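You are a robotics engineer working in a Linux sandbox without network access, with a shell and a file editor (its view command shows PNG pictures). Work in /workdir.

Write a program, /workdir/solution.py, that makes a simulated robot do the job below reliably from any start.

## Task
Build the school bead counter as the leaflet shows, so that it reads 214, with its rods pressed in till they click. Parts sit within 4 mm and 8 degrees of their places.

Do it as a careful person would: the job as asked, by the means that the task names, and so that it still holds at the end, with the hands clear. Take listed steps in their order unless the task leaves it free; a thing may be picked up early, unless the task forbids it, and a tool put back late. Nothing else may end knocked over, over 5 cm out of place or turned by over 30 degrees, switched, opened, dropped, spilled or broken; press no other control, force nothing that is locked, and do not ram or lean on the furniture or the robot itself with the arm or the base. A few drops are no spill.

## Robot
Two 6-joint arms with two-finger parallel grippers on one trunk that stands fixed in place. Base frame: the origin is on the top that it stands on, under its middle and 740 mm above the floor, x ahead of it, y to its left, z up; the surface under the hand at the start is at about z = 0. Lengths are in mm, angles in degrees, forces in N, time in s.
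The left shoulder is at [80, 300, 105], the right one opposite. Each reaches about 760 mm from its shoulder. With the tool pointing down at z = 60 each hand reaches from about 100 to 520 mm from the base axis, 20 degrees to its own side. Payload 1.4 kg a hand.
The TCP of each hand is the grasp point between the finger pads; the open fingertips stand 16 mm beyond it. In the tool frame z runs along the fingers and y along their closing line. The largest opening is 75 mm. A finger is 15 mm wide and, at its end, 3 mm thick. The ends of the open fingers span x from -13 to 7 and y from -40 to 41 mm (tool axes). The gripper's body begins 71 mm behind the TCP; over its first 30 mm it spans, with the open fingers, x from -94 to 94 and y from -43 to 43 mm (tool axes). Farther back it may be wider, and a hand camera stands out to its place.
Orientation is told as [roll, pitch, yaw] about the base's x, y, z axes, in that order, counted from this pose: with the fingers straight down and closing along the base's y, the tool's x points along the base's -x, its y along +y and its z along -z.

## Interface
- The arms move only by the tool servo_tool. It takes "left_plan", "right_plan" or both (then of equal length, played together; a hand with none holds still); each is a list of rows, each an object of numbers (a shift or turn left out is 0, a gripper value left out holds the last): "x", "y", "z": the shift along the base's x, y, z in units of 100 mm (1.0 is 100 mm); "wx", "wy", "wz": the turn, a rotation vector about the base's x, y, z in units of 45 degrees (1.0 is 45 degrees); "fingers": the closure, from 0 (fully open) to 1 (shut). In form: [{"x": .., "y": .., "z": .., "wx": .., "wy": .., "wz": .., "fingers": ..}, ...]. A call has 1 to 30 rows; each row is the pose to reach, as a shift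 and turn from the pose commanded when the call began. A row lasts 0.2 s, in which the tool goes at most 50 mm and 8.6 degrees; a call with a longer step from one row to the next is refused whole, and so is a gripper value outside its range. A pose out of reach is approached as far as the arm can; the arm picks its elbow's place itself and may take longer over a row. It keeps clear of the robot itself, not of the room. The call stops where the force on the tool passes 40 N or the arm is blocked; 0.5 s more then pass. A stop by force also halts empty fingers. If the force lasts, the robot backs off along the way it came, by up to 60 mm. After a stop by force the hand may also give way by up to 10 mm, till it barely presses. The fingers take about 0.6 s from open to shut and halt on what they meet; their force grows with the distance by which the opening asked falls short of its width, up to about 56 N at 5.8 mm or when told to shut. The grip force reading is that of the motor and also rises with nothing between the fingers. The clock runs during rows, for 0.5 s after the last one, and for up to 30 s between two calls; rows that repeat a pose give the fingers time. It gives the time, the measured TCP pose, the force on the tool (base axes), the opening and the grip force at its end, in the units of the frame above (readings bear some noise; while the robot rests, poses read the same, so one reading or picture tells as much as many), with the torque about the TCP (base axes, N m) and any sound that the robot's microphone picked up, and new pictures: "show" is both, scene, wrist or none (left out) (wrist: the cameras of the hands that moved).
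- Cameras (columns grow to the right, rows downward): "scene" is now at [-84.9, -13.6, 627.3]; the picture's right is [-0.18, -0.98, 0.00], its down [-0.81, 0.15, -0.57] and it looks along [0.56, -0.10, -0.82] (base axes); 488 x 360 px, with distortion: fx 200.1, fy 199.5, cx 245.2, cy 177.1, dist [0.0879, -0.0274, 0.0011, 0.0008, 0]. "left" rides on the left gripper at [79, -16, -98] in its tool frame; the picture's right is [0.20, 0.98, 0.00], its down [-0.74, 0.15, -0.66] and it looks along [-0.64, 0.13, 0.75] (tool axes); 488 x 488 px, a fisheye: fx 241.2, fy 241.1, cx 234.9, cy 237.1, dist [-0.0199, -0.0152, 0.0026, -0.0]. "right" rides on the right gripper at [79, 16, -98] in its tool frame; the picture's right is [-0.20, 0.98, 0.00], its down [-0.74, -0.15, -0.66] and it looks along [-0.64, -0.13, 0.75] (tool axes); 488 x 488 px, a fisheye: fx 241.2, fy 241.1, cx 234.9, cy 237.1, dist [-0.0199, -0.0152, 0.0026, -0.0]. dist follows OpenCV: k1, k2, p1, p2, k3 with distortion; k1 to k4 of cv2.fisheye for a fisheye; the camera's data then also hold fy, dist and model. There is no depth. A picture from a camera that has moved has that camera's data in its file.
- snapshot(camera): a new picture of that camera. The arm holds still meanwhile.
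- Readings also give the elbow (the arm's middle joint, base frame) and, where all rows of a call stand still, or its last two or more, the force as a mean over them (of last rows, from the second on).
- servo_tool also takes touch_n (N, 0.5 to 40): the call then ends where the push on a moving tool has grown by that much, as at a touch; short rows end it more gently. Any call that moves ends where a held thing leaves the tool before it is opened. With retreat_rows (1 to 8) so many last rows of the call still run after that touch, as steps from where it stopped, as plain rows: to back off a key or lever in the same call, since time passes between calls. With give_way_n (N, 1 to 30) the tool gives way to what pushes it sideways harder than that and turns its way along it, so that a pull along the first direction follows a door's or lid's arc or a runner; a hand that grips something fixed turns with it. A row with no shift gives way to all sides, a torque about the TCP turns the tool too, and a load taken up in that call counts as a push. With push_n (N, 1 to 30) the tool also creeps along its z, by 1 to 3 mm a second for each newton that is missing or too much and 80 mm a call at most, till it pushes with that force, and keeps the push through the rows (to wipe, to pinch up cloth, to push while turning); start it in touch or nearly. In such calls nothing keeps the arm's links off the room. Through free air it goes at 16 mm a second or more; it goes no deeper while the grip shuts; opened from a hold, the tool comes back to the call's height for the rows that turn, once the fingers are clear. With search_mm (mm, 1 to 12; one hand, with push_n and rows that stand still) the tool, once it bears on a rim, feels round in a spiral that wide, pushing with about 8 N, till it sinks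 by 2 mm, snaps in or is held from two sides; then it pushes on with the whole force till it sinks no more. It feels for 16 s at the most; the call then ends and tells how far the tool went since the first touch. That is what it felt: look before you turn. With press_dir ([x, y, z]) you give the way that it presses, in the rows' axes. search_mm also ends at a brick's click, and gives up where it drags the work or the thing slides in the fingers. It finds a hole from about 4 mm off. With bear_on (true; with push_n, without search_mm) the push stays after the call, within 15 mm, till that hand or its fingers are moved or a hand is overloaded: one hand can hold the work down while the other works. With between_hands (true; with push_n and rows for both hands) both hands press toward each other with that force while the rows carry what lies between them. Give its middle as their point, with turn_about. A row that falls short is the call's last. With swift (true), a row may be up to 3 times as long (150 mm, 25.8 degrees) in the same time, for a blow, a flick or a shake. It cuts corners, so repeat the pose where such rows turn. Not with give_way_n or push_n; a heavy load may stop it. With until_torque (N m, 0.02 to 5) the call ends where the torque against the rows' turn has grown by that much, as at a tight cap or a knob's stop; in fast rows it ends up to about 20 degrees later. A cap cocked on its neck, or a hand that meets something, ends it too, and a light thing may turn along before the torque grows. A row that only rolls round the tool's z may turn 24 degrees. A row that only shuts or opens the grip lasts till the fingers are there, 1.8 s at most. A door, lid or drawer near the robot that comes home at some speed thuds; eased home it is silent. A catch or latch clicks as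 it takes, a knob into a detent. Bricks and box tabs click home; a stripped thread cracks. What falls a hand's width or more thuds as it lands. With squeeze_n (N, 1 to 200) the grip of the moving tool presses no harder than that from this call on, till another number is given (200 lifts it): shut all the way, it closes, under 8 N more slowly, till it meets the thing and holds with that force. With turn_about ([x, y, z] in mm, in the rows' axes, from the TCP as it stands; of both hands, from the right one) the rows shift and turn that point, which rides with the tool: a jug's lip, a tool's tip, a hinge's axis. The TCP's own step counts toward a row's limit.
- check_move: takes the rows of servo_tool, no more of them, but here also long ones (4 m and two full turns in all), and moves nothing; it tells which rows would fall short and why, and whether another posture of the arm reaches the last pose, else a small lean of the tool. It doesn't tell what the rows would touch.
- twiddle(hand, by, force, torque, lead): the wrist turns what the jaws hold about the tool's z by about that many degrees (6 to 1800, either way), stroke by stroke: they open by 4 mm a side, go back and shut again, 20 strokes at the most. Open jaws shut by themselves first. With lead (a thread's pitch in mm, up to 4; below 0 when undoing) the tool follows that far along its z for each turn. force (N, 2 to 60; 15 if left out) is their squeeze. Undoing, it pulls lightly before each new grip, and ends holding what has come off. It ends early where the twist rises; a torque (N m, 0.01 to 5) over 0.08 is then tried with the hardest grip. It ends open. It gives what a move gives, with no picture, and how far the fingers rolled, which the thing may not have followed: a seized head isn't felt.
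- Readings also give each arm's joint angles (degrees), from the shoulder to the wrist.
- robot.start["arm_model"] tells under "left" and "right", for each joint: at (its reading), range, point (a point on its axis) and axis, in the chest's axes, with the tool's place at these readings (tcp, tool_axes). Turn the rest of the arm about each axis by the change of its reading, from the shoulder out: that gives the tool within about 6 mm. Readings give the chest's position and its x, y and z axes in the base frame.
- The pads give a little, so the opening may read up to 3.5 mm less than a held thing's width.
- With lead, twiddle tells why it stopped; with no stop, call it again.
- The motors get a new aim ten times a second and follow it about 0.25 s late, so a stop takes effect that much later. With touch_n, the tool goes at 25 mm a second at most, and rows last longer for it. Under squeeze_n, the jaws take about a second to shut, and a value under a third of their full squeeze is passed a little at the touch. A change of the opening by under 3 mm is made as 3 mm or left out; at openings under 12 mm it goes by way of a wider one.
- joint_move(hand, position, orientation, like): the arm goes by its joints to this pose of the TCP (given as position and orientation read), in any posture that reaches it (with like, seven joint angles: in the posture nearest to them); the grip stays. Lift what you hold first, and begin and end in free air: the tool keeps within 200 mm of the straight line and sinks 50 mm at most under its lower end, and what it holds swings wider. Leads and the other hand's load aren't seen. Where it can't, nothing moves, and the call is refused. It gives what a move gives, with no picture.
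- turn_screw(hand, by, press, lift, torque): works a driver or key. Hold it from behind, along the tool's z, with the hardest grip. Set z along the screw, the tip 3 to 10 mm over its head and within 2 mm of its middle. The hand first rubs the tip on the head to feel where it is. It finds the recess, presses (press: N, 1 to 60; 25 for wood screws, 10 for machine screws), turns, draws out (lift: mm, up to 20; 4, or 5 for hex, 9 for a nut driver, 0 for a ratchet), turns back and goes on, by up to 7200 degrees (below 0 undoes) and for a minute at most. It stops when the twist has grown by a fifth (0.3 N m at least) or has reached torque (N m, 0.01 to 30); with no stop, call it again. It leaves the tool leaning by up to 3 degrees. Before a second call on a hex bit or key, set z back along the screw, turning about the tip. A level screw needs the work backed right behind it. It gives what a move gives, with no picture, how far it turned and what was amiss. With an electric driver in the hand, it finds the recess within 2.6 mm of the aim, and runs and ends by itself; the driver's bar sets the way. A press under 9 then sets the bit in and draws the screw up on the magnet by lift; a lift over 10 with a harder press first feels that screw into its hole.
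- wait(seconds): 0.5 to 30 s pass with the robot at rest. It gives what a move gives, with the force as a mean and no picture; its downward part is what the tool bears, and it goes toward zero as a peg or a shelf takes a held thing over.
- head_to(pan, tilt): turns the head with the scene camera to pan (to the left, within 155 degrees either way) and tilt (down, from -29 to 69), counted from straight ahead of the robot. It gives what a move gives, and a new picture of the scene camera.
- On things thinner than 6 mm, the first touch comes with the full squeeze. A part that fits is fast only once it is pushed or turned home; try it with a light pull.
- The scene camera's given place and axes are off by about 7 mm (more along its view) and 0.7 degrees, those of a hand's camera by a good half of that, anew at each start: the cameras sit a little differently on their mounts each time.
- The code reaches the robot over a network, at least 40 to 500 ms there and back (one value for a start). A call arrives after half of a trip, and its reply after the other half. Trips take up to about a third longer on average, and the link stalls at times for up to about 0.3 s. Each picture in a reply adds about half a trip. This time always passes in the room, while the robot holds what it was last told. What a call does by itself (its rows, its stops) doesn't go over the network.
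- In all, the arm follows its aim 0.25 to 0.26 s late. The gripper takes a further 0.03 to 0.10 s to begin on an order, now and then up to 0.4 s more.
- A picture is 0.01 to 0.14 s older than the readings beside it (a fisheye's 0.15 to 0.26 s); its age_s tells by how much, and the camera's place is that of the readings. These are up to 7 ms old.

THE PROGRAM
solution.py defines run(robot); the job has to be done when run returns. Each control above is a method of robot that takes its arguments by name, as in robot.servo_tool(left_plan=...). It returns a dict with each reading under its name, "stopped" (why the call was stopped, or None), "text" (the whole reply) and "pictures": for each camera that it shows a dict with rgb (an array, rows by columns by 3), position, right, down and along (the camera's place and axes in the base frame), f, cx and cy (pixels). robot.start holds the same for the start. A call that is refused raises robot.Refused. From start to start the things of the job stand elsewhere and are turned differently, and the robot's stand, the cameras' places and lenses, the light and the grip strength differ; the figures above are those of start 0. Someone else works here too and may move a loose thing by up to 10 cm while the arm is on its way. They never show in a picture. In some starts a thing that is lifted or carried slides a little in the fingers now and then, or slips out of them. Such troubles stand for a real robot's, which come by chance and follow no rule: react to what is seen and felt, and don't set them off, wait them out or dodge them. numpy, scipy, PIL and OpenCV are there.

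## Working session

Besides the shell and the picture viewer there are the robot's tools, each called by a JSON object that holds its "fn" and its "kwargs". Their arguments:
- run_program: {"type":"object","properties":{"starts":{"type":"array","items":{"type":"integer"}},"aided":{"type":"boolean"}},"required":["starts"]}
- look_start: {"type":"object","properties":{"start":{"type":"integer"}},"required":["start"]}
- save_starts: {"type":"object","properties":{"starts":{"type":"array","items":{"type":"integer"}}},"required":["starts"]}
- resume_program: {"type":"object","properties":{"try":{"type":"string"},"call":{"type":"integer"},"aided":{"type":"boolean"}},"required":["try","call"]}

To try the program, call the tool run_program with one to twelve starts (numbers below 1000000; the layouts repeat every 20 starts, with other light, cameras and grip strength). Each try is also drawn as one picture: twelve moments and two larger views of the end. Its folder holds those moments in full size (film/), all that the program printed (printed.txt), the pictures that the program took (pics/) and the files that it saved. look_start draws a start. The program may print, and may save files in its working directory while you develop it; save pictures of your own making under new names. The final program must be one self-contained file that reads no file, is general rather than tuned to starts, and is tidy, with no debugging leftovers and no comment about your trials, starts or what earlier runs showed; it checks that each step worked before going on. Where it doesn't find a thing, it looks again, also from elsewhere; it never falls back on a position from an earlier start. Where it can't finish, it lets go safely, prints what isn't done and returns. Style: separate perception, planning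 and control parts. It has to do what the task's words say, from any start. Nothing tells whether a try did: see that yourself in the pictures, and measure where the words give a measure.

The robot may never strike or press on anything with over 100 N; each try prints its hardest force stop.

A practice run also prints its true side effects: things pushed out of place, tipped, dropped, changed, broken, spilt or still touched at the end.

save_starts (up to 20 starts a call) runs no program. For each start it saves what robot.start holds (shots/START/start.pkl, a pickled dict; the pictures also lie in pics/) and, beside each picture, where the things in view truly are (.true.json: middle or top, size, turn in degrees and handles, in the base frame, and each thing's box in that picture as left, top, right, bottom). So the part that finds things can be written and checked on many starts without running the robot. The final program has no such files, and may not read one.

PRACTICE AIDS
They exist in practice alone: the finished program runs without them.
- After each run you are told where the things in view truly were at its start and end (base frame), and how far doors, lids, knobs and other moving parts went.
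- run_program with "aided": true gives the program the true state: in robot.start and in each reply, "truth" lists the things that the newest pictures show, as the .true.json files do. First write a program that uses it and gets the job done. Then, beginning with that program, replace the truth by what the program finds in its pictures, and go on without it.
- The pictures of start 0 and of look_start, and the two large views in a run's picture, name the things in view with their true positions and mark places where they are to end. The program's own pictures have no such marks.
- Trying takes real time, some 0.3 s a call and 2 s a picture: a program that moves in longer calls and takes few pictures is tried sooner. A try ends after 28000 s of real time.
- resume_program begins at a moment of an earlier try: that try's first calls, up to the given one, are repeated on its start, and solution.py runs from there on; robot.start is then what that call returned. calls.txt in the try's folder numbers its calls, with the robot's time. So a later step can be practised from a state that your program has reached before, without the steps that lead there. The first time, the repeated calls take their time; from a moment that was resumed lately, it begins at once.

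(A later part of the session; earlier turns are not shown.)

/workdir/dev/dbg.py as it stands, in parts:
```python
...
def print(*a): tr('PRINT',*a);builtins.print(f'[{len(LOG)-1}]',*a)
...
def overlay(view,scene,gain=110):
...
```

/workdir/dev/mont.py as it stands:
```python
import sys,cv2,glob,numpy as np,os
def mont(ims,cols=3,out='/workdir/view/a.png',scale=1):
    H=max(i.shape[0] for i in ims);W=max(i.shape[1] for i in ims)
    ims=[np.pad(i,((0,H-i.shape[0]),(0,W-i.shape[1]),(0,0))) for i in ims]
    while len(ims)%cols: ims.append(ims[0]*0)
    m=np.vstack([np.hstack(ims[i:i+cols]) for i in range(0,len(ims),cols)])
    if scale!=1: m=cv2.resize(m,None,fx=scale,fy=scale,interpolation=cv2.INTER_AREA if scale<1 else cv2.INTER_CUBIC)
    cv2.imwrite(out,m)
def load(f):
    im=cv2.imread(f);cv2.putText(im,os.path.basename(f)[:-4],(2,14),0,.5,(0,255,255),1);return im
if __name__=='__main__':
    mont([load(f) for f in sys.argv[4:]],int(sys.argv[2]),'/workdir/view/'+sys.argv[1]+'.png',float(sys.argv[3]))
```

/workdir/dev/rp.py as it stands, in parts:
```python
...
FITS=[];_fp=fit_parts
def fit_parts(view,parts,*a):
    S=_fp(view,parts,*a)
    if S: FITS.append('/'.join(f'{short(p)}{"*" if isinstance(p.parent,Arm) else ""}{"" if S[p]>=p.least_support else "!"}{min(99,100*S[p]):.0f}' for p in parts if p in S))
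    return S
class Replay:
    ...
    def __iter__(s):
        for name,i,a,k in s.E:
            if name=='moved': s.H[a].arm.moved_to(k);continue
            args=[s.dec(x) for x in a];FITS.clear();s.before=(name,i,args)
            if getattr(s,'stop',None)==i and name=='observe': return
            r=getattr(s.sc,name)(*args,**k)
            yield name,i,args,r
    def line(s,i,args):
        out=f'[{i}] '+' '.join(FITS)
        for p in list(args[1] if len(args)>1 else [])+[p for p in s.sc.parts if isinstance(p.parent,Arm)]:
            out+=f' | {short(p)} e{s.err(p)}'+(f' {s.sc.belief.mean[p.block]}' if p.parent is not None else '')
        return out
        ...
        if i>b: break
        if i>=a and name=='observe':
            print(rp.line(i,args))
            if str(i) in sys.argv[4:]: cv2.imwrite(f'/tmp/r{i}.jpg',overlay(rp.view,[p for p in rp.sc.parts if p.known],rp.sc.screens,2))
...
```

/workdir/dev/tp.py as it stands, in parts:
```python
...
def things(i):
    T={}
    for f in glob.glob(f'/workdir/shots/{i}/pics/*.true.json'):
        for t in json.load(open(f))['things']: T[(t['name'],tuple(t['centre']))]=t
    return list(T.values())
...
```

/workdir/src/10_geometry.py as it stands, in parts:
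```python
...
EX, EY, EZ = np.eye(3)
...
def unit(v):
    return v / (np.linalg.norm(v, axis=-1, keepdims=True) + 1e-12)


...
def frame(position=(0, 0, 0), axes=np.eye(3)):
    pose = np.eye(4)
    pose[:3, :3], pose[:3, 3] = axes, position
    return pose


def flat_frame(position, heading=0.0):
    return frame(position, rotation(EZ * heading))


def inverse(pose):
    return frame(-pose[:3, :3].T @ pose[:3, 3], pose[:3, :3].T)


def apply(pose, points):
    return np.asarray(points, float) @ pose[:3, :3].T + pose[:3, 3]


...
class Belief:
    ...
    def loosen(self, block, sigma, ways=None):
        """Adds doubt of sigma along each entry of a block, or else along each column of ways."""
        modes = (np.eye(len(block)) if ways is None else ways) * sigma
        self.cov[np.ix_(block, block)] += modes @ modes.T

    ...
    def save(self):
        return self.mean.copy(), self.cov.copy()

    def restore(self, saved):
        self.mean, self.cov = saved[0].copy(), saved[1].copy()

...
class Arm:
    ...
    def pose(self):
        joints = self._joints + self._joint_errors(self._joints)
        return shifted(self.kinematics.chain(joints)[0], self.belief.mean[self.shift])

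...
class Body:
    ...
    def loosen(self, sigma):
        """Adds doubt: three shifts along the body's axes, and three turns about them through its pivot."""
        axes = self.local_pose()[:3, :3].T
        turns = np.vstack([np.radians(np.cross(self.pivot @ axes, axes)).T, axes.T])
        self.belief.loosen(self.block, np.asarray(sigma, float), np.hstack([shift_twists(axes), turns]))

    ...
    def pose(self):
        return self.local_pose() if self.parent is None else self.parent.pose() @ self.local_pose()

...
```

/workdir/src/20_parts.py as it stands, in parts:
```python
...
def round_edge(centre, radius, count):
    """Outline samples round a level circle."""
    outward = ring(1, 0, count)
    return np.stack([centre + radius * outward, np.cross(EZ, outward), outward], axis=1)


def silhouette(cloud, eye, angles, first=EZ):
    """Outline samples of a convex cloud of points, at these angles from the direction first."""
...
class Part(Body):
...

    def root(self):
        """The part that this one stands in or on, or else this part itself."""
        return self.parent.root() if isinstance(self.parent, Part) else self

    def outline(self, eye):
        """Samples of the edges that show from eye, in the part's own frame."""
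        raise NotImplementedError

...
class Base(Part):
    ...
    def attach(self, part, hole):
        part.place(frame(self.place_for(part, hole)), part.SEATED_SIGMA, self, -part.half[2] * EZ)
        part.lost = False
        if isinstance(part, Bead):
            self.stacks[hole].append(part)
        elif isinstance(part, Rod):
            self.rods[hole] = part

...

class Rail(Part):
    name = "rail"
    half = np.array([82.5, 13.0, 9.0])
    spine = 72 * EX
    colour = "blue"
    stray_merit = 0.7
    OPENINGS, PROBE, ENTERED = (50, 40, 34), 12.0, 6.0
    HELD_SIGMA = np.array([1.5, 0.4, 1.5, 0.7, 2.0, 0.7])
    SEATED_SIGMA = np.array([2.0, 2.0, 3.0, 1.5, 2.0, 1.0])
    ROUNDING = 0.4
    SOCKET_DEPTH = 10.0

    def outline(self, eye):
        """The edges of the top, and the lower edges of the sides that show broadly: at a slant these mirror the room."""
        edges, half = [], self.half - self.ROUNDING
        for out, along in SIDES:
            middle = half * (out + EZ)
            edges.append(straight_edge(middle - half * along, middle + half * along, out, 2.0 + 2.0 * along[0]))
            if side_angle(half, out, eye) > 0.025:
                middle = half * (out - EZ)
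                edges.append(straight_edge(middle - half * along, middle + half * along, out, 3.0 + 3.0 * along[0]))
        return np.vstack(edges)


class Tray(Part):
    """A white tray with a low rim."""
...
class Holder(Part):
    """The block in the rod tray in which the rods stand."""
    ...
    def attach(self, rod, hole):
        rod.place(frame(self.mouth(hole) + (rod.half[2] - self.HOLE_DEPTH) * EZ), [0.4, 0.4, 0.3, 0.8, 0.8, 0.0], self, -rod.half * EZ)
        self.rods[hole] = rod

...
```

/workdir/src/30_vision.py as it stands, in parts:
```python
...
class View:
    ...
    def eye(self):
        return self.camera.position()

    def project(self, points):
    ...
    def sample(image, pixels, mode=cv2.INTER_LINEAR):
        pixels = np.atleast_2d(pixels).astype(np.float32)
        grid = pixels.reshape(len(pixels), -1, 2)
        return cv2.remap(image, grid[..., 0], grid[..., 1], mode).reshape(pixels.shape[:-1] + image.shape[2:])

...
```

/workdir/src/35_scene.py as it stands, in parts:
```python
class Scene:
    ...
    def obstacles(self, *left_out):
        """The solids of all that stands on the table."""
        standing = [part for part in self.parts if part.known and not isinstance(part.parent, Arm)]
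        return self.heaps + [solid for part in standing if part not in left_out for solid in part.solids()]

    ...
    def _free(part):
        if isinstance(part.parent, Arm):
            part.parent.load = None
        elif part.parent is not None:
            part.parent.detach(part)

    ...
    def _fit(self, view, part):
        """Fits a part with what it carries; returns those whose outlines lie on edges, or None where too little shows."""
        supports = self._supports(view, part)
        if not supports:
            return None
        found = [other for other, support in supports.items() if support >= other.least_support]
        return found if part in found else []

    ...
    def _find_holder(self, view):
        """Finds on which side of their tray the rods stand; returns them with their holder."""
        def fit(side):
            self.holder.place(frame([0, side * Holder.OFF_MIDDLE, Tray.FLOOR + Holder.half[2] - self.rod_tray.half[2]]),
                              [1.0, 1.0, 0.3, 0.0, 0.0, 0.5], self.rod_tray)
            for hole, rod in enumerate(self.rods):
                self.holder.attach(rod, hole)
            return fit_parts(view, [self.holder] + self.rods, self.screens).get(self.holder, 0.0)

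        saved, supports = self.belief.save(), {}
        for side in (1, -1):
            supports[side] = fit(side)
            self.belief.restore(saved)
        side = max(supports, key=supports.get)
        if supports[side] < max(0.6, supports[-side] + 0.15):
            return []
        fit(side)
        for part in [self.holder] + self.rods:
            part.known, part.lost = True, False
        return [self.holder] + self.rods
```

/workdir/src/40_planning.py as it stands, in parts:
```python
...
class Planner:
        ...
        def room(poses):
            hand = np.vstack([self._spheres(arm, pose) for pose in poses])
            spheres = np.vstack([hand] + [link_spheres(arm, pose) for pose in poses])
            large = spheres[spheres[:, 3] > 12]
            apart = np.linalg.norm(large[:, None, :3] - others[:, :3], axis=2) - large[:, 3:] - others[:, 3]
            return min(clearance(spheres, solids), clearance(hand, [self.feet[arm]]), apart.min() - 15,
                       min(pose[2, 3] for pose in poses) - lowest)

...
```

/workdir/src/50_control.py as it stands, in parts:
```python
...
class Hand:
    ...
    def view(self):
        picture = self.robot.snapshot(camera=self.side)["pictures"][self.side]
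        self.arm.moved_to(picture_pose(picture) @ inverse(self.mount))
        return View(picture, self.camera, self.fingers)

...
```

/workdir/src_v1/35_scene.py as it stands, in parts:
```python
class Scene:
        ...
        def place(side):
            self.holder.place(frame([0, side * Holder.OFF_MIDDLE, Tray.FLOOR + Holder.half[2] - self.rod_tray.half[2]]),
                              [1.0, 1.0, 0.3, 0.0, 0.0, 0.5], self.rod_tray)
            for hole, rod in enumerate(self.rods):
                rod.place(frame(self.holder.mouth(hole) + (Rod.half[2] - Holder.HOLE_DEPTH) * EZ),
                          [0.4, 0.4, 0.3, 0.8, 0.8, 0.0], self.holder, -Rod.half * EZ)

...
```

View /workdir/view/a.png

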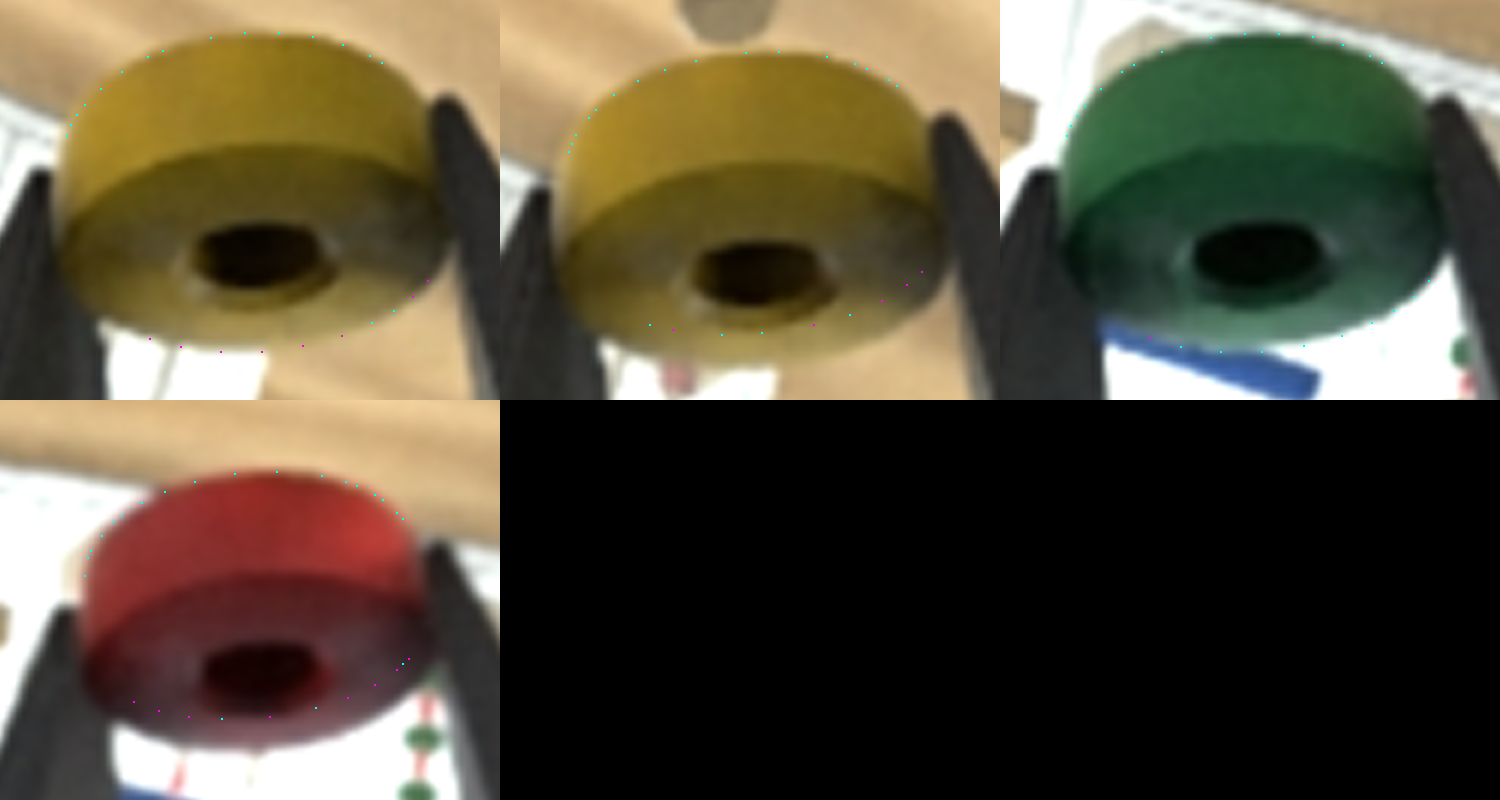

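```bash
cd /workdir/dev; cat > z2.py <<'E'
from rp import *
run=sys.argv[1];rp=Replay(run);out=[]
for name,i,args,r in rp:
    if name=='observe':
        p=rp.view.camera.parent.load
        if isinstance(p,Bead) and p.colour=='green':
            v=rp.view;P=p.pose();eye=apply(inverse(P),v.eye());f=unit(eye*[1,1,0]);g=np.cross(EZ,f)
            def prof(r,angs,zs):
                o=[]
                for z in zs:
                    pts=lambda z:np.array([r*(np.cos(a)*f+np.sin(a)*g)+z*EZ for a in np.radians(angs)])
                    c=[v.sample(v.image,v.project(apply(P,pts(z+d)))) for d in(-.3,.3)]
                    o.append(np.linalg.norm((c[0]-c[1]).mean(0)))
                return zs[np.argmax(o)]
            zs=np.arange(1,8,.1)
            cre=[prof(16.8,np.arange(a-8,a+9,2),zs) for a in(-45,0,45)]
            # hole: dark blob
            xs=np.arange(-10,10,.2);G=np.stack(np.broadcast_arrays(xs[:,None],xs[None,:],6.0),-1);W=G[...,:1]*f+G[...,1:2]*g+G[...,2:]*EZ
            im=v.sample(v.maps['light'],v.project(apply(P,W)));lo=np.percentile(im,5);hi=np.median(im);m=im<(lo+hi)/2
            n,lab=cv2.connectedComponents(m.astype(np.uint8));m=lab==lab[50,50]
            a,b=np.nonzero(m);print(i,'crease',np.array(cre),'hole toward eye',xs[a.min()].round(1),xs[a.max()].round(1),'side',xs[b.min()].round(1),xs[b.max()].round(1),'elev',np.degrees(np.arctan2(eye[2]-6,np.hypot(*eye[:2]))).round(),rp.sc.belief.mean[p.block],rp.sc.belief.mean[p.swell])
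E
(python3 z2.py 012_start15 > /tmp/a.txt &  python3 z2.py 012_start18 > /tmp/b.txt; wait); cat /tmp/a.txt /tmp/b.txt
```

```text
189 crease [6.  6.3 6.4] hole toward eye -5.8 6.0 side -6.6 4.8 elev 36.0 [-0.3  0.2 -0.1 -0.  -0.1  0. ] [0.1]
191 crease [6.1 6.3 6.4] hole toward eye -5.6 6.0 side -6.6 4.8 elev 36.0 [-0.3  0.3 -0.1 -0.  -0.1  0. ] [0.1]
193 crease [6.  6.3 6.3] hole toward eye -5.8 6.0 side -6.6 5.0 elev 36.0 [-0.3  0.3 -0.1 -0.1 -0.2  0. ] [0.1]
213 crease [7.9 5.9 6. ] hole toward eye -6.6 5.4 side -6.0 4.4 elev 25.0 [-0.6  0.1 -0.   0.   0.7 -0. ] [-0.]
215 crease [7.8 5.7 3.1] hole toward eye -6.6 5.6 side -5.8 4.4 elev 25.0 [-0.6  0.2  0.   0.   0.7 -0. ] [-0.]
217 crease [7.9 5.8 5.8] hole toward eye -6.6 5.4 side -5.8 4.6 elev 25.0 [-0.7  0.3  0.1 -0.   0.4  0. ] [0.]
241 crease [5.4 6.  6.3] hole toward eye -6.4 5.8 side -5.4 4.8 elev 31.0 [-0.3  0.2 -0.1 -0.  -0.1  0. ] [0.1]
243 crease [6.  6.1 6.1] hole toward eye -6.2 5.8 side -5.4 4.8 elev 31.0 [-0.3  0.2 -0.1 -0.1 -0.1  0. ] [0.1]
245 crease [5.9 6.  6.1] hole toward eye -6.4 5.6 side -5.4 5.0 elev 31.0 [-0.3  0.3  0.1 -0.1 -0.   0. ] [0.]
269 crease [6.  7.9 7.9] hole toward eye -4.8 5.8 side -5.2 3.2 elev 15.0 [-0.5  0.1 -0.5 -0.  -0.4  0. ] [0.1]
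271 crease [5.9 7.9 7.9] hole toward eye -5.0 5.8 side -5.2 3.2 elev 16.0 [-0.5  0.1 -0.5 -0.  -0.5  0. ] [0.1]
273 crease [6.1 7.9 7.9] hole toward eye -5.2 5.6 side -5.4 3.2 elev 16.0 [-0.5  0.1 -0.5 -0.  -0.5  0. ] [0.1]
217 crease [6.4 6.5 6.2] hole toward eye -7.4 5.6 side -6.4 5.2 elev 33.0 [ 0.2  0.1  0.1 -0.  -0.6  0. ] [0.1]
220 crease [6.5 6.1 6.2] hole toward eye -7.4 5.6 side -6.4 5.4 elev 33.0 [ 0.2  0.1  0.1 -0.  -0.7  0. ] [0.1]
223 crease [6.3 6.3 6.2] hole toward eye -7.2 5.6 side -6.4 5.2 elev 33.0 [ 0.2  0.2  0.  -0.1 -0.8  0. ] [0.1]
249 crease [6.  6.  5.9] hole toward eye -7.0 5.6 side -6.6 5.4 elev 32.0 [-0.1  0.1 -0.1 -0.1 -0.3  0. ] [0.2]
251 crease [6.1 6.2 6.1] hole toward eye -7.0 5.4 side -6.4 5.4 elev 32.0 [ 0.   0.1 -0.1 -0.1 -0.3  0. ] [0.2]
254 crease [6.2 6.2 6.1] hole toward eye -7.0 5.4 side -6.4 5.4 elev 32.0 [ 0.1  0.2 -0.2 -0.1 -0.3  0.1] [0.2]
281 crease [6.3 6.2 6.2] hole toward eye -7.0 5.8 side -5.2 5.2 elev 34.0 [-0.1  0.2  0.2 -0.1 -0.4  0. ] [0.1]
283 crease [6.4 6.3 6.3] hole toward eye -7.0 5.8 side -5.4 5.2 elev 34.0 [-0.1  0.2  0.3 -0.2 -0.7  0.1] [0.1]
285 crease [6.3 6.3 6.4] hole toward eye -7.0 5.8 side -5.2 5.2 elev 34.0 [-0.1  0.2  0.3 -0.3 -0.8  0.1] [0.1]
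308 crease [1.1 6.2 6.1] hole toward eye -7.4 5.2 side -5.4 5.2 elev 27.0 [ 0.2  0.1  0.3  0.   0.1 -0. ] [0.1]
310 crease [1.  6.2 6.1] hole toward eye -7.6 5.0 side -5.2 5.4 elev 27.0 [ 0.2  0.1  0.4 -0.   0.1  0. ] [0.1]
312 crease [1.2 6.1 6.1] hole toward eye -7.6 5.2 side -5.4 5.2 elev 27.0 [ 0.3  0.1  0.2 -0.   0.2  0. ] [0.1]
```

```bash
cd /workdir; python3 - <<'E'
import re
p='src/20_parts.py';s=open(p).read()
old=s[s.index("    def outline(self, eye):\n        return silhouette(self._HULL"):s.index("class Rail(Part):")]
new='''    @property
    def stray_merit(self):
        return 0.7 * self.is_held()

    def outline(self, eye):
        """The silhouette; from close by also the near rims of the top and of the hole, as the top mirrors the room."""
        edges = [silhouette(self._HULL, eye, np.arange(0, 360, 7.5))]
        for radius, z, count in ((15.9, 5.55, 30), (5.6, 6.0, 24)) if self.is_held() else ():
            rim = round_edge(z * EZ, radius, count)
            edges.append(rim[rim[:, 2] @ unit(eye * [1, 1, 0]) > radius / 28])
        return np.vstack(edges)


'''
s=s.replace(old,new)
s=s.replace('''    def root(self):''','''    def is_held(self):
        return isinstance(self.parent, Arm)

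    def root(self):''')
open(p,'w').write(s)
p='src/35_scene.py';s=open(p).read()
s=s.replace("if part.known and not isinstance(part.parent, Arm)]","if part.known and not part.is_held()]").replace("        if isinstance(part.parent, Arm):\n            part.parent.load = None","        if part.is_held():\n            part.parent.load = None")
open(p,'w').write(s)
E
awk -F'[][ ]' '$2>=0 && $2<=85' runs/012_start14/trace.txt | cut -c1-200; python3 dev/mont.py a 2 0.65 runs/012_start14/o0{13,15,24,60}.jpg
```

```text
[0 0s] == finding the parts
[0 0s] overview [('B', [274.0, -133.0]), ('bt', [256.0, 111.0]), ('R', [230.0, 160.0]), ('R', [228.0, 63.0]), ('Y', [173.0, 188.0]), ('G', [285.0, 87.0]), ('G', [287.0, 184.0]), ('G', [285.0, 39.0]), 
[3 11s] lookout l [217. 157. 218.] L20 d-0 m8 at [253.3 122.2   9.9]
[4 11s] calibrate True
[4 11s] look f*99 f*99 B99 bt99 R99 R99 Y99 G99 G99 G99 G99 sense 0.0
[7 22s] lookout r [ 232. -168.  218.] L20 d-0 m9 at [ 272.1 -135.7   15. ]
[8 22s] calibrate True
[8 22s] look B99 bt99 R99 R99 G88 G99 G93 sense -3.0
[8 22s] == reading the labels
[8 22s] == pressing in a rod
[9 22s] overview [('B', [273.0, -138.0]), ('bt', [259.0, 104.0]), ('rt', [258.0, -388.0]), ('RL', [229.0, -389.0]), ('R', [232.0, 152.0]), ('R', [230.0, 56.0]), ('Y', [176.0, 181.0]), ('G', [286.0, 79
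[10 34s] lookout r [ 214. -366.  215.] L20 d-0 m8 at [ 258.1 -388.1    6.5]
[11 34s] look B99 rt76 H47/r!35/r!28/r!25 H83/r76/r74/r73 H83/r76/r74/r73 RL99 | rt [ 251.8 -395.2    6.5] e[-24.2   1.8  -8.5] sense -3.0
[12 34s] chosen Grip r [ 294. -340.  126.] L13 d-4 m27 75.6 rejected 0
[12 34s] PICK rod r [ 294. -340.  126.] L13 d-4 m27 o 34
[15 39s] look B99 rt!30/H95/r83/r81/r92 rt!30/H96/r80/r83/r91 rt!30/H95/r83/r80/r92 rt!0/H44/r57/r!20/r!10 rt!19/H!39/r84/r!16/r!15 RL99 | rt [ 253.3 -394.4    6.5] e[-22.7   2.6  -8.5] sense -3.0
[15 39s] PRINT pressing in a rod: the rod tray isn't where it was
[18 43s] overview [('B', [268.0, -140.0]), ('bt', [253.0, 101.0]), ('rt', [147.0, -426.0]), ('RL', [226.0, -395.0]), ('R', [226.0, 149.0]), ('R', [224.0, 53.0]), ('Y', [170.0, 178.0]), ('G', [281.0, 7
[19 50s] lookout r [ 120. -383.  215.] L34 d-1 m8 at [ 146.8 -425.8    6.5]
[20 50s] look rt!0/H44/r!34/r!35/r!44 rt!2/H78/r46/r!38/r!42 rt89/H89/r83/r87/r72 RL99 | rt [ 254.5 -394.4    6.5] e[-21.5   2.6  -8.5] sense -3.0
[21 50s] chosen Grip r [ 297. -340.  126.] L13 d41 m24 73.2 rejected 0
[21 50s] PICK rod r [ 297. -340.  126.] L13 d41 m24 o 34
[24 57s] look B99 rt!30/H99/r89/r87/r94 rt!30/H97/r89/r87/r93 rt!30/H99/r90/r87/r96 rt!10/H48/r87/r!10/r!21 rt!2/H!23/r!0/r!6/r75 RL99 | rt [ 254.8 -394.2    6.5] e[-21.2   2.8  -8.5] sense -3.0
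[24 57s] PRINT pressing in a rod: the rod tray isn't where it was
[27 61s] overview [('B', [269.0, -140.0]), ('bt', [252.0, 101.0]), ('rt', [144.0, -429.0]), ('RL', [228.0, -395.0]), ('R', [224.0, 149.0]), ('R', [223.0, 53.0]), ('Y', [169.0, 178.0]), ('G', [280.0, 7
[28 68s] lookout r [ 147. -428.  216.] L20 d-0 m7 at [ 144.3 -429.2    6.5]
[29 68s] look rt!2/H!40/r!33/r!28/r!36 rt!2/H75/r!36/r!28/r!31 rt96/H98/r90/r79/r93 RL99 | rt [ 254.8 -394.     6.5] e[-21.2   3.   -8.5] sense -3.0
[30 68s] chosen Grip r [ 298. -337.  126.] L13 d-65 m20 71.1 rejected 0
[30 68s] PICK rod r [ 298. -337.  126.] L13 d-65 m20 o 34
[33 76s] look rt90/H58/r99/r92/r79 RL92 | rt [ 256.3 -393.6    6.5] e[-19.7   3.4  -8.5] sense -3.0
[36 79s] look rt87/H58/r83/r88 RL!42 RL95 | rt [ 257.1 -393.7    6.5] e[-18.9   3.3  -8.5] sense -3.0
[39 83s] grasped 8.7 [ 9.1  0.  43.6] [-13.    0.  -55.8]
[40 83s] chosen Stance r [263. -80. 149.] L13 d1 m23 26.4 rejected 0
[43 89s] look r*97 B99 bt91 R94 R94 Y65 G99 G94 G99 G94 | B [ 267.2 -139.4   15. ] e[-14.8   1.6   0. ] | r [263.4 -86.3 160.6] e[-13.6   0.7   1.6] held [ 0.5  0.   0.3 -0.4  0.1  0.1] sense -3.0
[46 92s] look r*99 B99 bt93 R96 R92 Y67 G96 G98 G99 G91 | B [ 267.3 -139.8   15. ] e[-14.7   1.2   0. ] | r [264.1 -79.3 122.1] e[-13.9   0.7   2.1] held [ 0.6  0.   0.4 -0.3  0.3  0.1] sense -3.0
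[49 95s] look r*97 B98 bt91 R96 R92 Y60 G94 G93 G99 G98 | B [ 267.4 -139.7   15. ] e[-14.6   1.3   0. ] | r [263.2 -79.8 109.9] e[-14.8   0.2   1.9] held [ 0.6  0.   0.4 -0.2  0.4  0.1] sense -3.0
[51 98s] push 0 rest [-1.7 -1.2  7.1] F [-0.8  0.4  3.8] w 8.7
[51 98s] entered [-0.4  1.7 -5.9]
[52 101s] HEARD snap STOP None
[52 101s] push 17.0 rest [-1.3 -0.6 -1.9] F [-0.5  0.5 13.8] w 8.7
[56 105s] look B96/r81 bt96 R92 R92 Y56 G98 G90 G99 G94 | r [264.6 -79.6  85. ] e[-13.4   1.4   0. ] seat [-0.1 -0.6  0.   0.4 -0.1  0. ] sense -3.0
[56 105s] == pressing in a rod
[57 105s] chosen Grip r [ 296. -389.  127.] L14 d-7 m28 74.8 rejected 0
[57 105s] PICK rod r [ 296. -389.  127.] L14 d-7 m28 o 34
[60 112s] look B99 rt!30/H97/r70/r82 rt!30/H97/r70/r81 rt!30/H97/r70/r82 rt!3/H!27/r!24/r!13 rt!2/H!34/r!19/r!36 RL80 | rt [ 256.7 -393.6    6.5] e[-19.3   3.4  -8.5] sense -3.0
[60 112s] PRINT pressing in a rod: the rod tray isn't where it was
[63 116s] overview [('B', [267.0, -139.0]), ('bt', [249.0, 102.0]), ('rt', [148.0, -432.0]), ('RL', [226.0, -393.0]), ('R', [221.0, 150.0]), ('R', [221.0, 54.0]), ('Y', [165.0, 179.0]), ('G', [277.0, 
[64 122s] lookout r [ 178. -459.  216.] L20 d12 m11 at [ 147.7 -431.7    6.5]
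[65 122s] look rt!0/H41/r!24/r!44 rt!2/H72/r!40/r!29 rt95/H98/r93/r76 RL93 | rt [ 257.1 -394.8    6.5] e[-18.9   2.2  -8.5] sense -3.0
[66 122s] chosen Grip r [ 297. -392.  127.] L13 d38 m25 73.1 rejected 0
[66 122s] PICK rod r [ 297. -392.  127.] L13 d38 m25 o 34
[69 128s] look B99/r90 rt!30/H97/r89/r72 rt!30/H98/r89/r84 rt73/H73/r90/r79 RL!42 RL96 | rt [ 258.9 -395.2    6.5] e[-17.1   1.8  -8.5] sense -3.0
[73 133s] look B98 rt!52/H97/r89/r75 rt!30/H97/r90/r74 rt!23/H!38/r!39/r74 rt!5/H!20/r!33/r!11 rt!11/H!33/r53/r79 RL93 | rt [ 259.  -395.2    6.5] e[-17.    1.8  -8.5] sense -3.0
[73 133s] PRINT pressing in a rod: the rod tray isn't where it was
[76 138s] overview [('B', [268.0, -139.0]), ('bt', [250.0, 102.0]), ('rt', [254.0, -392.0]), ('RL', [226.0, -398.0]), ('R', [222.0, 150.0]), ('R', [221.0, 54.0]), ('Y', [166.0, 179.0]), ('G', [277.0, 
[77 146s] lookout r [ 228. -351.  213.] L19 d-38 m5 at [ 253.5 -392.     6.5]
[78 146s] look rt!42/H97/r83/r89 rt!36/H97/r84/r90 rt!36/H97/r83/r87 rt!13/H81/r56/r!19 RL80 | rt [ 253.4 -392.     6.5] e[-22.6   5.   -8.5] sense -3.0
[79 151s] lookout r [ 277. -341.  214.] L19 d-0 m12 at [ 330. -350.    0.]
[80 151s] look B99 rt!30/H94/r77/r73 rt!30/H95/r75/r74 rt!30/H99/r85/r83 rt!3/H!30/r!16/r61 RL95 | rt [ 253.4 -392.     6.5] e[-22.6   5.   -8.5] sense -3.0
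[81 155s] lookout r [ 174. -349.  218.] L28 d-15 m7 at [ 170. -350.    0.]
[82 155s] look B99 rt65/H96/r70/r80 RL88 | rt [ 255.5 -393.8    6.5] e[-20.5   3.2  -8.5] sense -3.0
[83 155s] chosen Grip r [ 297. -389.  126.] L13 d-53 m23 72.2 rejected 0
[83 155s] PICK rod r [ 297. -389.  126.] L13 d-53 m23 o 34[ WARN:0@0.010] global loadsave.cpp:275 findDecoder imread_('runs/012_start14/o013.jpg'): can't open/read file: check file path/integrity
Traceback (most recent call last):
  File "/workdir/dev/mont.py", line 12, in <module>
    mont([load(f) for f in sys.argv[4:]],int(sys.argv[2]),'/workdir/view/'+sys.argv[1]+'.png',float(sys.argv[3]))
    ~~~~^^^^^^^^^^^^^^^^^^^^^^^^^^^^^^^^^^^^^^^^^^^^^^^^^^^^^^^^^^^^^^^^^^^^^^^^^^^^^^^^^^^^^^^^^^^^^^^^^^^^^^^^^
  File "/workdir/dev/mont.py", line 3, in mont
    H=max(i.shape[0] for i in ims);W=max(i.shape[1] for i in ims)
  File "/workdir/dev/mont.py", line 3, in <genexpr>
    H=max(i.shape[0] for i in ims);W=max(i.shape[1] for i in ims)
          ^^^^^^^
AttributeError: 'NoneType' object has no attribute 'shape'
```

```bash
cd /workdir/dev; cat > z3.py <<'E'
# overlay of given parts after fitting regardless of support
from rp import *
ims=[]
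for run,calls in [a.split(':') for a in sys.argv[2:]]:
    calls=list(map(int,calls.split(',')));rp=Replay(run)
    for name,i,args,r in rp:
        if i>max(calls): break
        if i in calls and name=='observe':
            print(rp.line(i,args));sv=rp.sc.belief.save();p=getattr(rp.sc,sys.argv[1]);ls=p.least_support;p.least_support=0;p.loosen(rp.sc.DRIFT);rp.sc._fit(rp.view,p);p.least_support=ls
            ims.append(overlay(rp.view,[p for p in rp.sc.parts if p.known],rp.sc.screens,2)[:700,100:900]);rp.sc.belief.restore(sv)
mont(ims,2)
E
time python3 z3.py rod_tray 012_start14:15,24,73,78 | cut -c1-100
```

```text
[15]  | rt e[-22.7   2.5  -8.5]
[24]  | rt e[-21.2   2.8  -8.5]
[73]  | rt e[-17.9   2.   -8.5]
[78]  | rt e[-18.5   2.3  -8.5]
real	0m44.236s
user	1m2.962s
sys	0m0.509s
```

View /workdir/view/a.png

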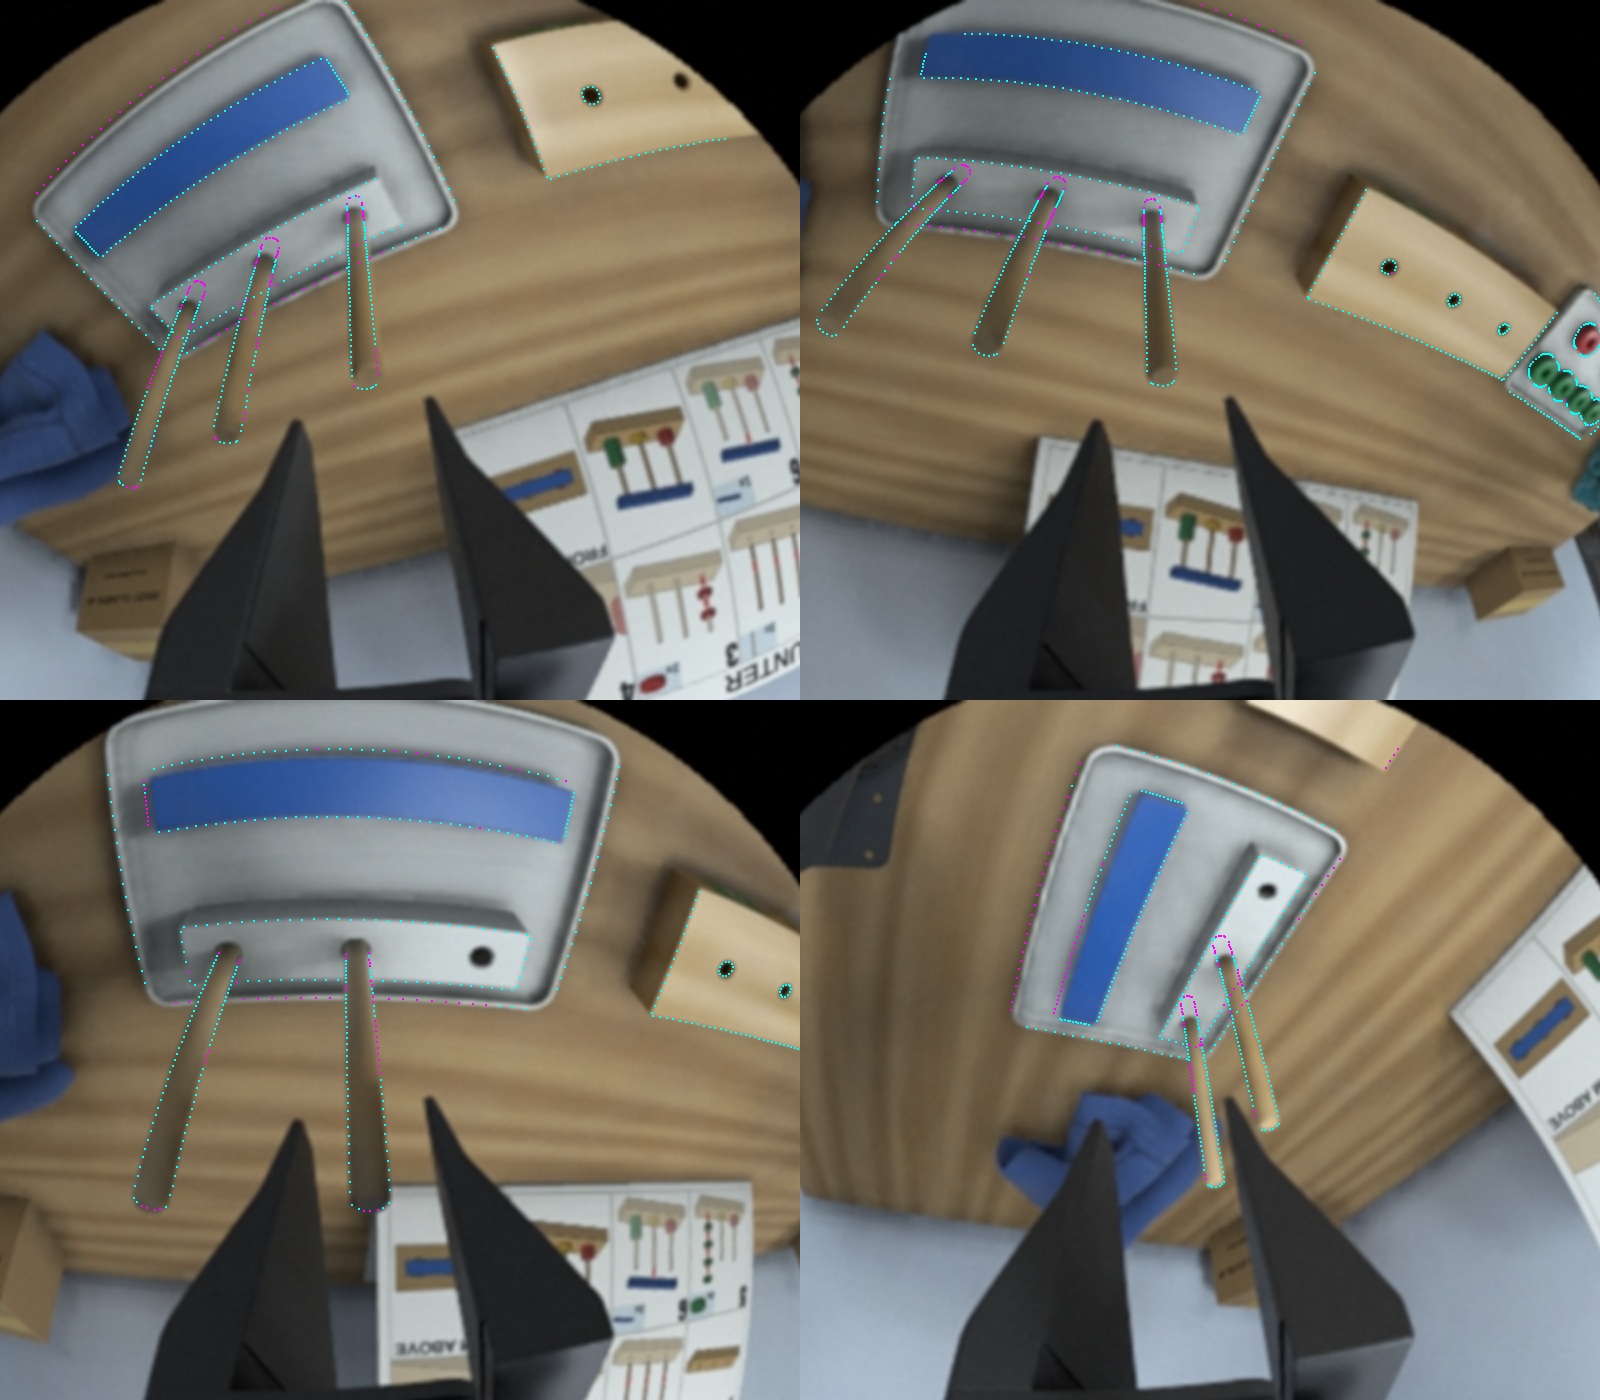

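```bash
cd /workdir/dev; cat > m3.py <<'E'
from tp import *
for i in range(20):
    T=things(i);t=[x for x in T if x['name']=='white rod tray'][0];P=inverse(flat_frame(t['centre'],t['yaw']))
    rods=np.array(sorted([apply(P,x['centre']).tolist() for x in T if x['name']=='wooden counter rod']))
    rl=[x for x in T if x['name']=='blue top rail'][0]
    print(i,t['centre'],t['yaw'],t.get('size'),rods[:,:2].round(1).tolist(),apply(P,rl['centre']).round(1),rl['yaw']-t['yaw'])
E
python3 m3.py; python3 rp.py 012_start14 9 15 11 | cut -c1-200
```

```text
0 [220.0, -427.0, 15.0] -88.0 [210.0, 155.0, 30.0] [[-55.6, 40.0], [-0.6, 40.0], [54.4, 40.1]] [ -0.1 -32.   -2. ] 0.0
1 [273.0, -390.0, 15.0] -90.0 [210.0, 155.0, 30.0] [[-55.0, 40.0], [0.0, 40.0], [55.0, 40.0]] [  0. -32.  -2.] 0.0
2 [273.0, -290.0, 15.0] -90.0 [210.0, 155.0, 30.0] [[-55.0, 40.0], [0.0, 40.0], [55.0, 40.0]] [  0. -32.  -2.] 0.0
3 [224.0, -282.0, 15.0] -86.0 [210.0, 155.0, 30.0] [[-55.3, 40.0], [-0.2, 40.1], [54.9, 40.3]] [-20.  -28.7  -2. ] 159.0
4 [273.0, -390.0, 15.0] -90.0 [210.0, 155.0, 30.0] [[-55.0, 40.0], [0.0, 40.0], [55.0, 40.0]] [  0. -32.  -2.] 0.0
5 [267.0, -388.0, 15.0] -101.0 [210.0, 155.0, 30.0] [[-54.7, 40.3], [0.4, 39.8], [55.3, 40.3]] [ 15.6 -17.3  -2. ] 167.0
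6 [219.0, -375.0, 15.0] -102.0 [210.0, 155.0, 30.0] [[-54.4, 39.6], [0.7, 40.0], [55.0, 39.3]] [  0.6 -31.6  -2. ] 0.0
7 [266.0, -391.0, 15.0] -93.0 [210.0, 155.0, 30.0] [[-55.2, 40.2], [-0.1, 40.0], [55.0, 39.9]] [-8.1  1.6 -2. ] 182.0
8 [273.0, -390.0, 15.0] -90.0 [210.0, 155.0, 30.0] [[-55.0, 40.0], [0.0, 40.0], [55.0, 40.0]] [  0. -32.  -2.] 0.0
9 [223.0, -340.0, 15.0] -90.0 [210.0, 155.0, 30.0] [[-55.0, 40.0], [0.0, 40.0], [55.0, 40.0]] [ -6. -16.  -2.] 13.0
10 [219.0, -423.0, 15.0] -91.0 [210.0, 155.0, 30.0] [[-54.7, 41.1], [0.3, 40.0], [55.3, 40.0]] [ -0.4 -32.   -2. ] 0.0
11 [272.0, -385.0, 15.0] -95.0 [210.0, 155.0, 30.0] [[-54.6, 39.4], [-0.4, 39.1], [54.7, 39.9]] [ 3.3 -3.7 -2. ] -6.0
12 [271.0, -375.0, 15.0] -97.0 [210.0, 155.0, 30.0] [[-54.2, 39.7], [0.2, 39.3], [55.7, 39.1]] [-4.1 -7.6 -2. ] 9.0
13 [266.0, -433.0, 15.0] -87.0 [210.0, 155.0, 30.0] [[-55.0, 39.9], [0.1, 40.0], [55.2, 40.2]] [  0.3 -32.1  -2. ] 0.0
14 [276.0, -397.0, 15.0] -88.0 [210.0, 155.0, 30.0] [[-55.6, 40.0], [-0.6, 40.0], [54.4, 40.1]] [ -0.1 -32.   -2. ] 0.0
15 [269.0, -396.0, 15.0] -85.0 [210.0, 155.0, 30.0] [[-54.7, 39.9], [0.5, 40.1], [55.7, 40.3]] [  0.2 -32.1  -2. ] 0.0
16 [218.0, -348.0, 15.0] -90.0 [210.0, 155.0, 30.0] [[-55.0, 40.0], [0.0, 40.0], [55.0, 40.0]] [  0. -32.  -2.] 0.0
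17 [270.0, -375.0, 15.0] -94.0 [210.0, 155.0, 30.0] [[-54.9, 39.3], [0.2, 40.1], [55.3, 40.0]] [  0.2 -32.1  -2. ] 0.0
18 [275.0, -401.0, 15.0] -82.0 [210.0, 155.0, 30.0] [[-55.0, 40.0], [0.5, 39.3], [55.1, 39.7]] [ -0.5 -32.2  -2. ] 0.0
19 [223.0, -340.0, 15.0] -90.0 [210.0, 155.0, 30.0] [[-55.0, 40.0], [0.0, 40.0], [55.0, 40.0]] [  0. -32.  -2.] 0.0
[9] overview
[11]  | rt e[-24.2   1.7  -8.5]
[15]  | rt e[-22.7   2.5  -8.5]
```

```bash
cd /workdir; python3 dev/mont.py a 1 1 runs/012_start14/o011.jpg
```

```text
(no output)
```

View /workdir/view/a.png

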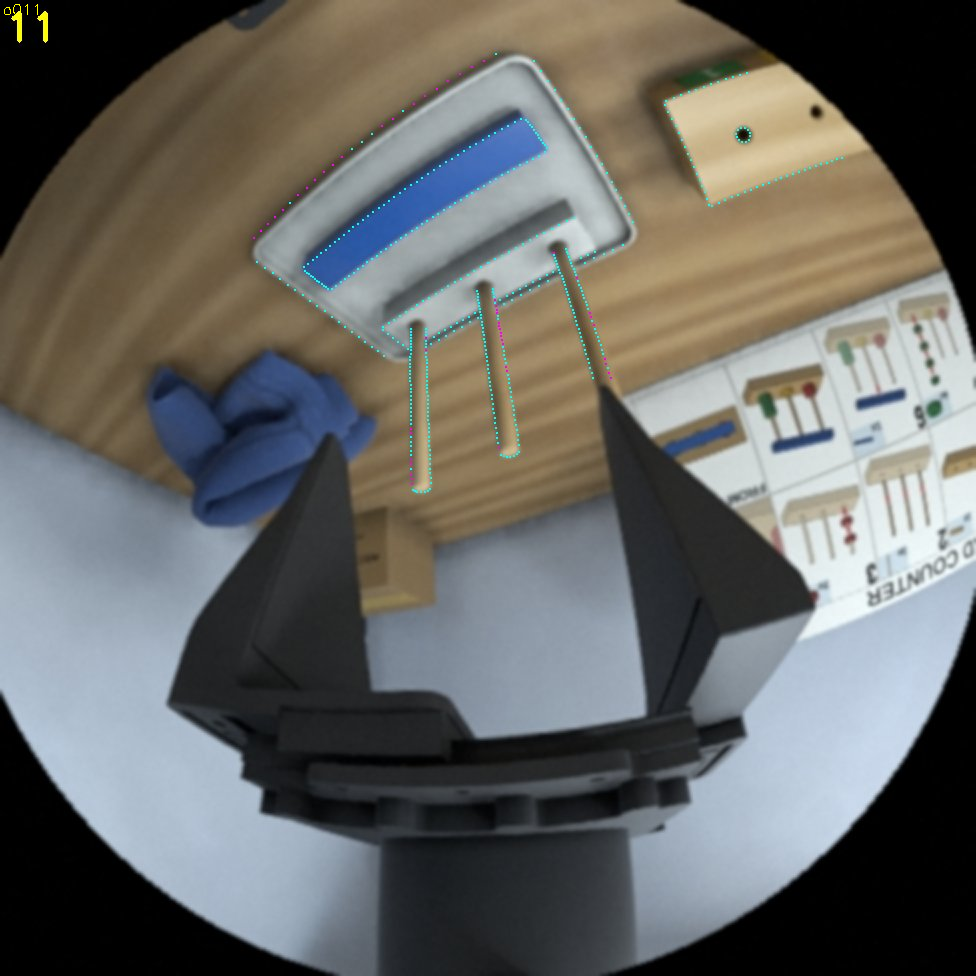

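```bash
cd /workdir; python3 - <<'E'
p='src/35_scene.py';s=open(p).read()
old=s[s.index("        def fit(side):"):s.index("        saved, supports = self.belief.save(), {}")]
new='''        def fit(side):
            self.rod_tray.loosen(self.NUDGE)
            self.holder.place(frame([0, side * Holder.OFF_MIDDLE, Tray.FLOOR + Holder.half[2] - self.rod_tray.half[2]]),
                              [0.3, 0.3, 0.3, 0.0, 0.0, 0.1], self.rod_tray)
            for hole, rod in enumerate(self.rods):
                self.holder.attach(rod, hole)
            return fit_parts(view, [self.holder, self.rod_tray] + self.rods, self.screens).get(self.holder, 0.0)

'''
s=s.replace(old,new);open(p,'w').write(s)
E
cd dev; sed -i 's/^def fit_parts(view,parts,\*a):/def fit_parts(view,parts,*a):/' rp.py; python3 - <<'E'
s=open('/workdir/dev/rp.py').read()
s=s.replace("FITS.clear();s.before","FITS.clear();s.before")
s=s.replace("        if i>=a and name=='observe':\n            print(rp.line(i,args))","        if i>=a and name=='observe':\n            print(rp.line(i,args))")
open('/workdir/dev/rp.py','w').write(s)
E
grep -n "FITS" rp.py | head; python3 rp.py 012_start14 9 85 | cut -c1-200
```

```text
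5:FITS=[];_fp=fit_parts
8:    if S: FITS.append('/'.join(f'{short(p)}{"*" if isinstance(p.parent,Arm) else ""}{"" if S[p]>=p.least_support else "!"}{min(99,100*S[p]):.0f}' for p in parts if p in S))
40:            args=[s.dec(x) for x in a];FITS.clear();s.before=(name,i,args)
45:        out=f'[{i}] '+' '.join(FITS)
[9] overview
[11]  | rt e[-19.7   1.8  -8.5]
[15]  | rt e[-17.1   2.8  -8.5]
[18] overview
[20]  | rt e[-16.6   2.6  -8.5]
[24]  | rt e[-16.9   2.7  -8.5]
[27] overview
[29]  | rt e[-17.    2.8  -8.5]
[33]  | rt e[-16.4   3.6  -8.5]
[36]  | rt e[-16.3   3.6  -8.5]
[39] grasped
[43]  | B e[-13.9   1.5   0. ] | r e[-12.    1.1  -0. ] [ 0.2  0.   0.1 -0.5 -0.2  0.1]
[46]  | B e[-13.9   1.2   0. ] | r e[-12.4   1.1   0.5] [ 0.3  0.   0.2 -0.5  0.   0.1]
[49]  | B e[-13.8   1.3   0. ] | r e[-13.2   0.6   0.3] [ 0.2  0.   0.2 -0.4  0.   0.1]
[51] entered
[54] released
[56]  | r e[-12.3   1.4   0. ] [-0.1 -0.6  0.   0.5 -0.1  0. ]
[60]  | rt e[-16.9   3.4  -8.5]
[63] overview
[65]  | rt e[-17.1   3.6  -8.5]
[69]  | rt e[-16.3   3.1  -8.5]
[73]  | rt e[-16.4   3.3  -8.5]
[76] overview
[78]  | rt e[-16.3   3.5  -8.5]
[80]  | rt e[-16.3   3.6  -8.5]
[82]  | rt e[-16.7   3.6  -8.5]
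```

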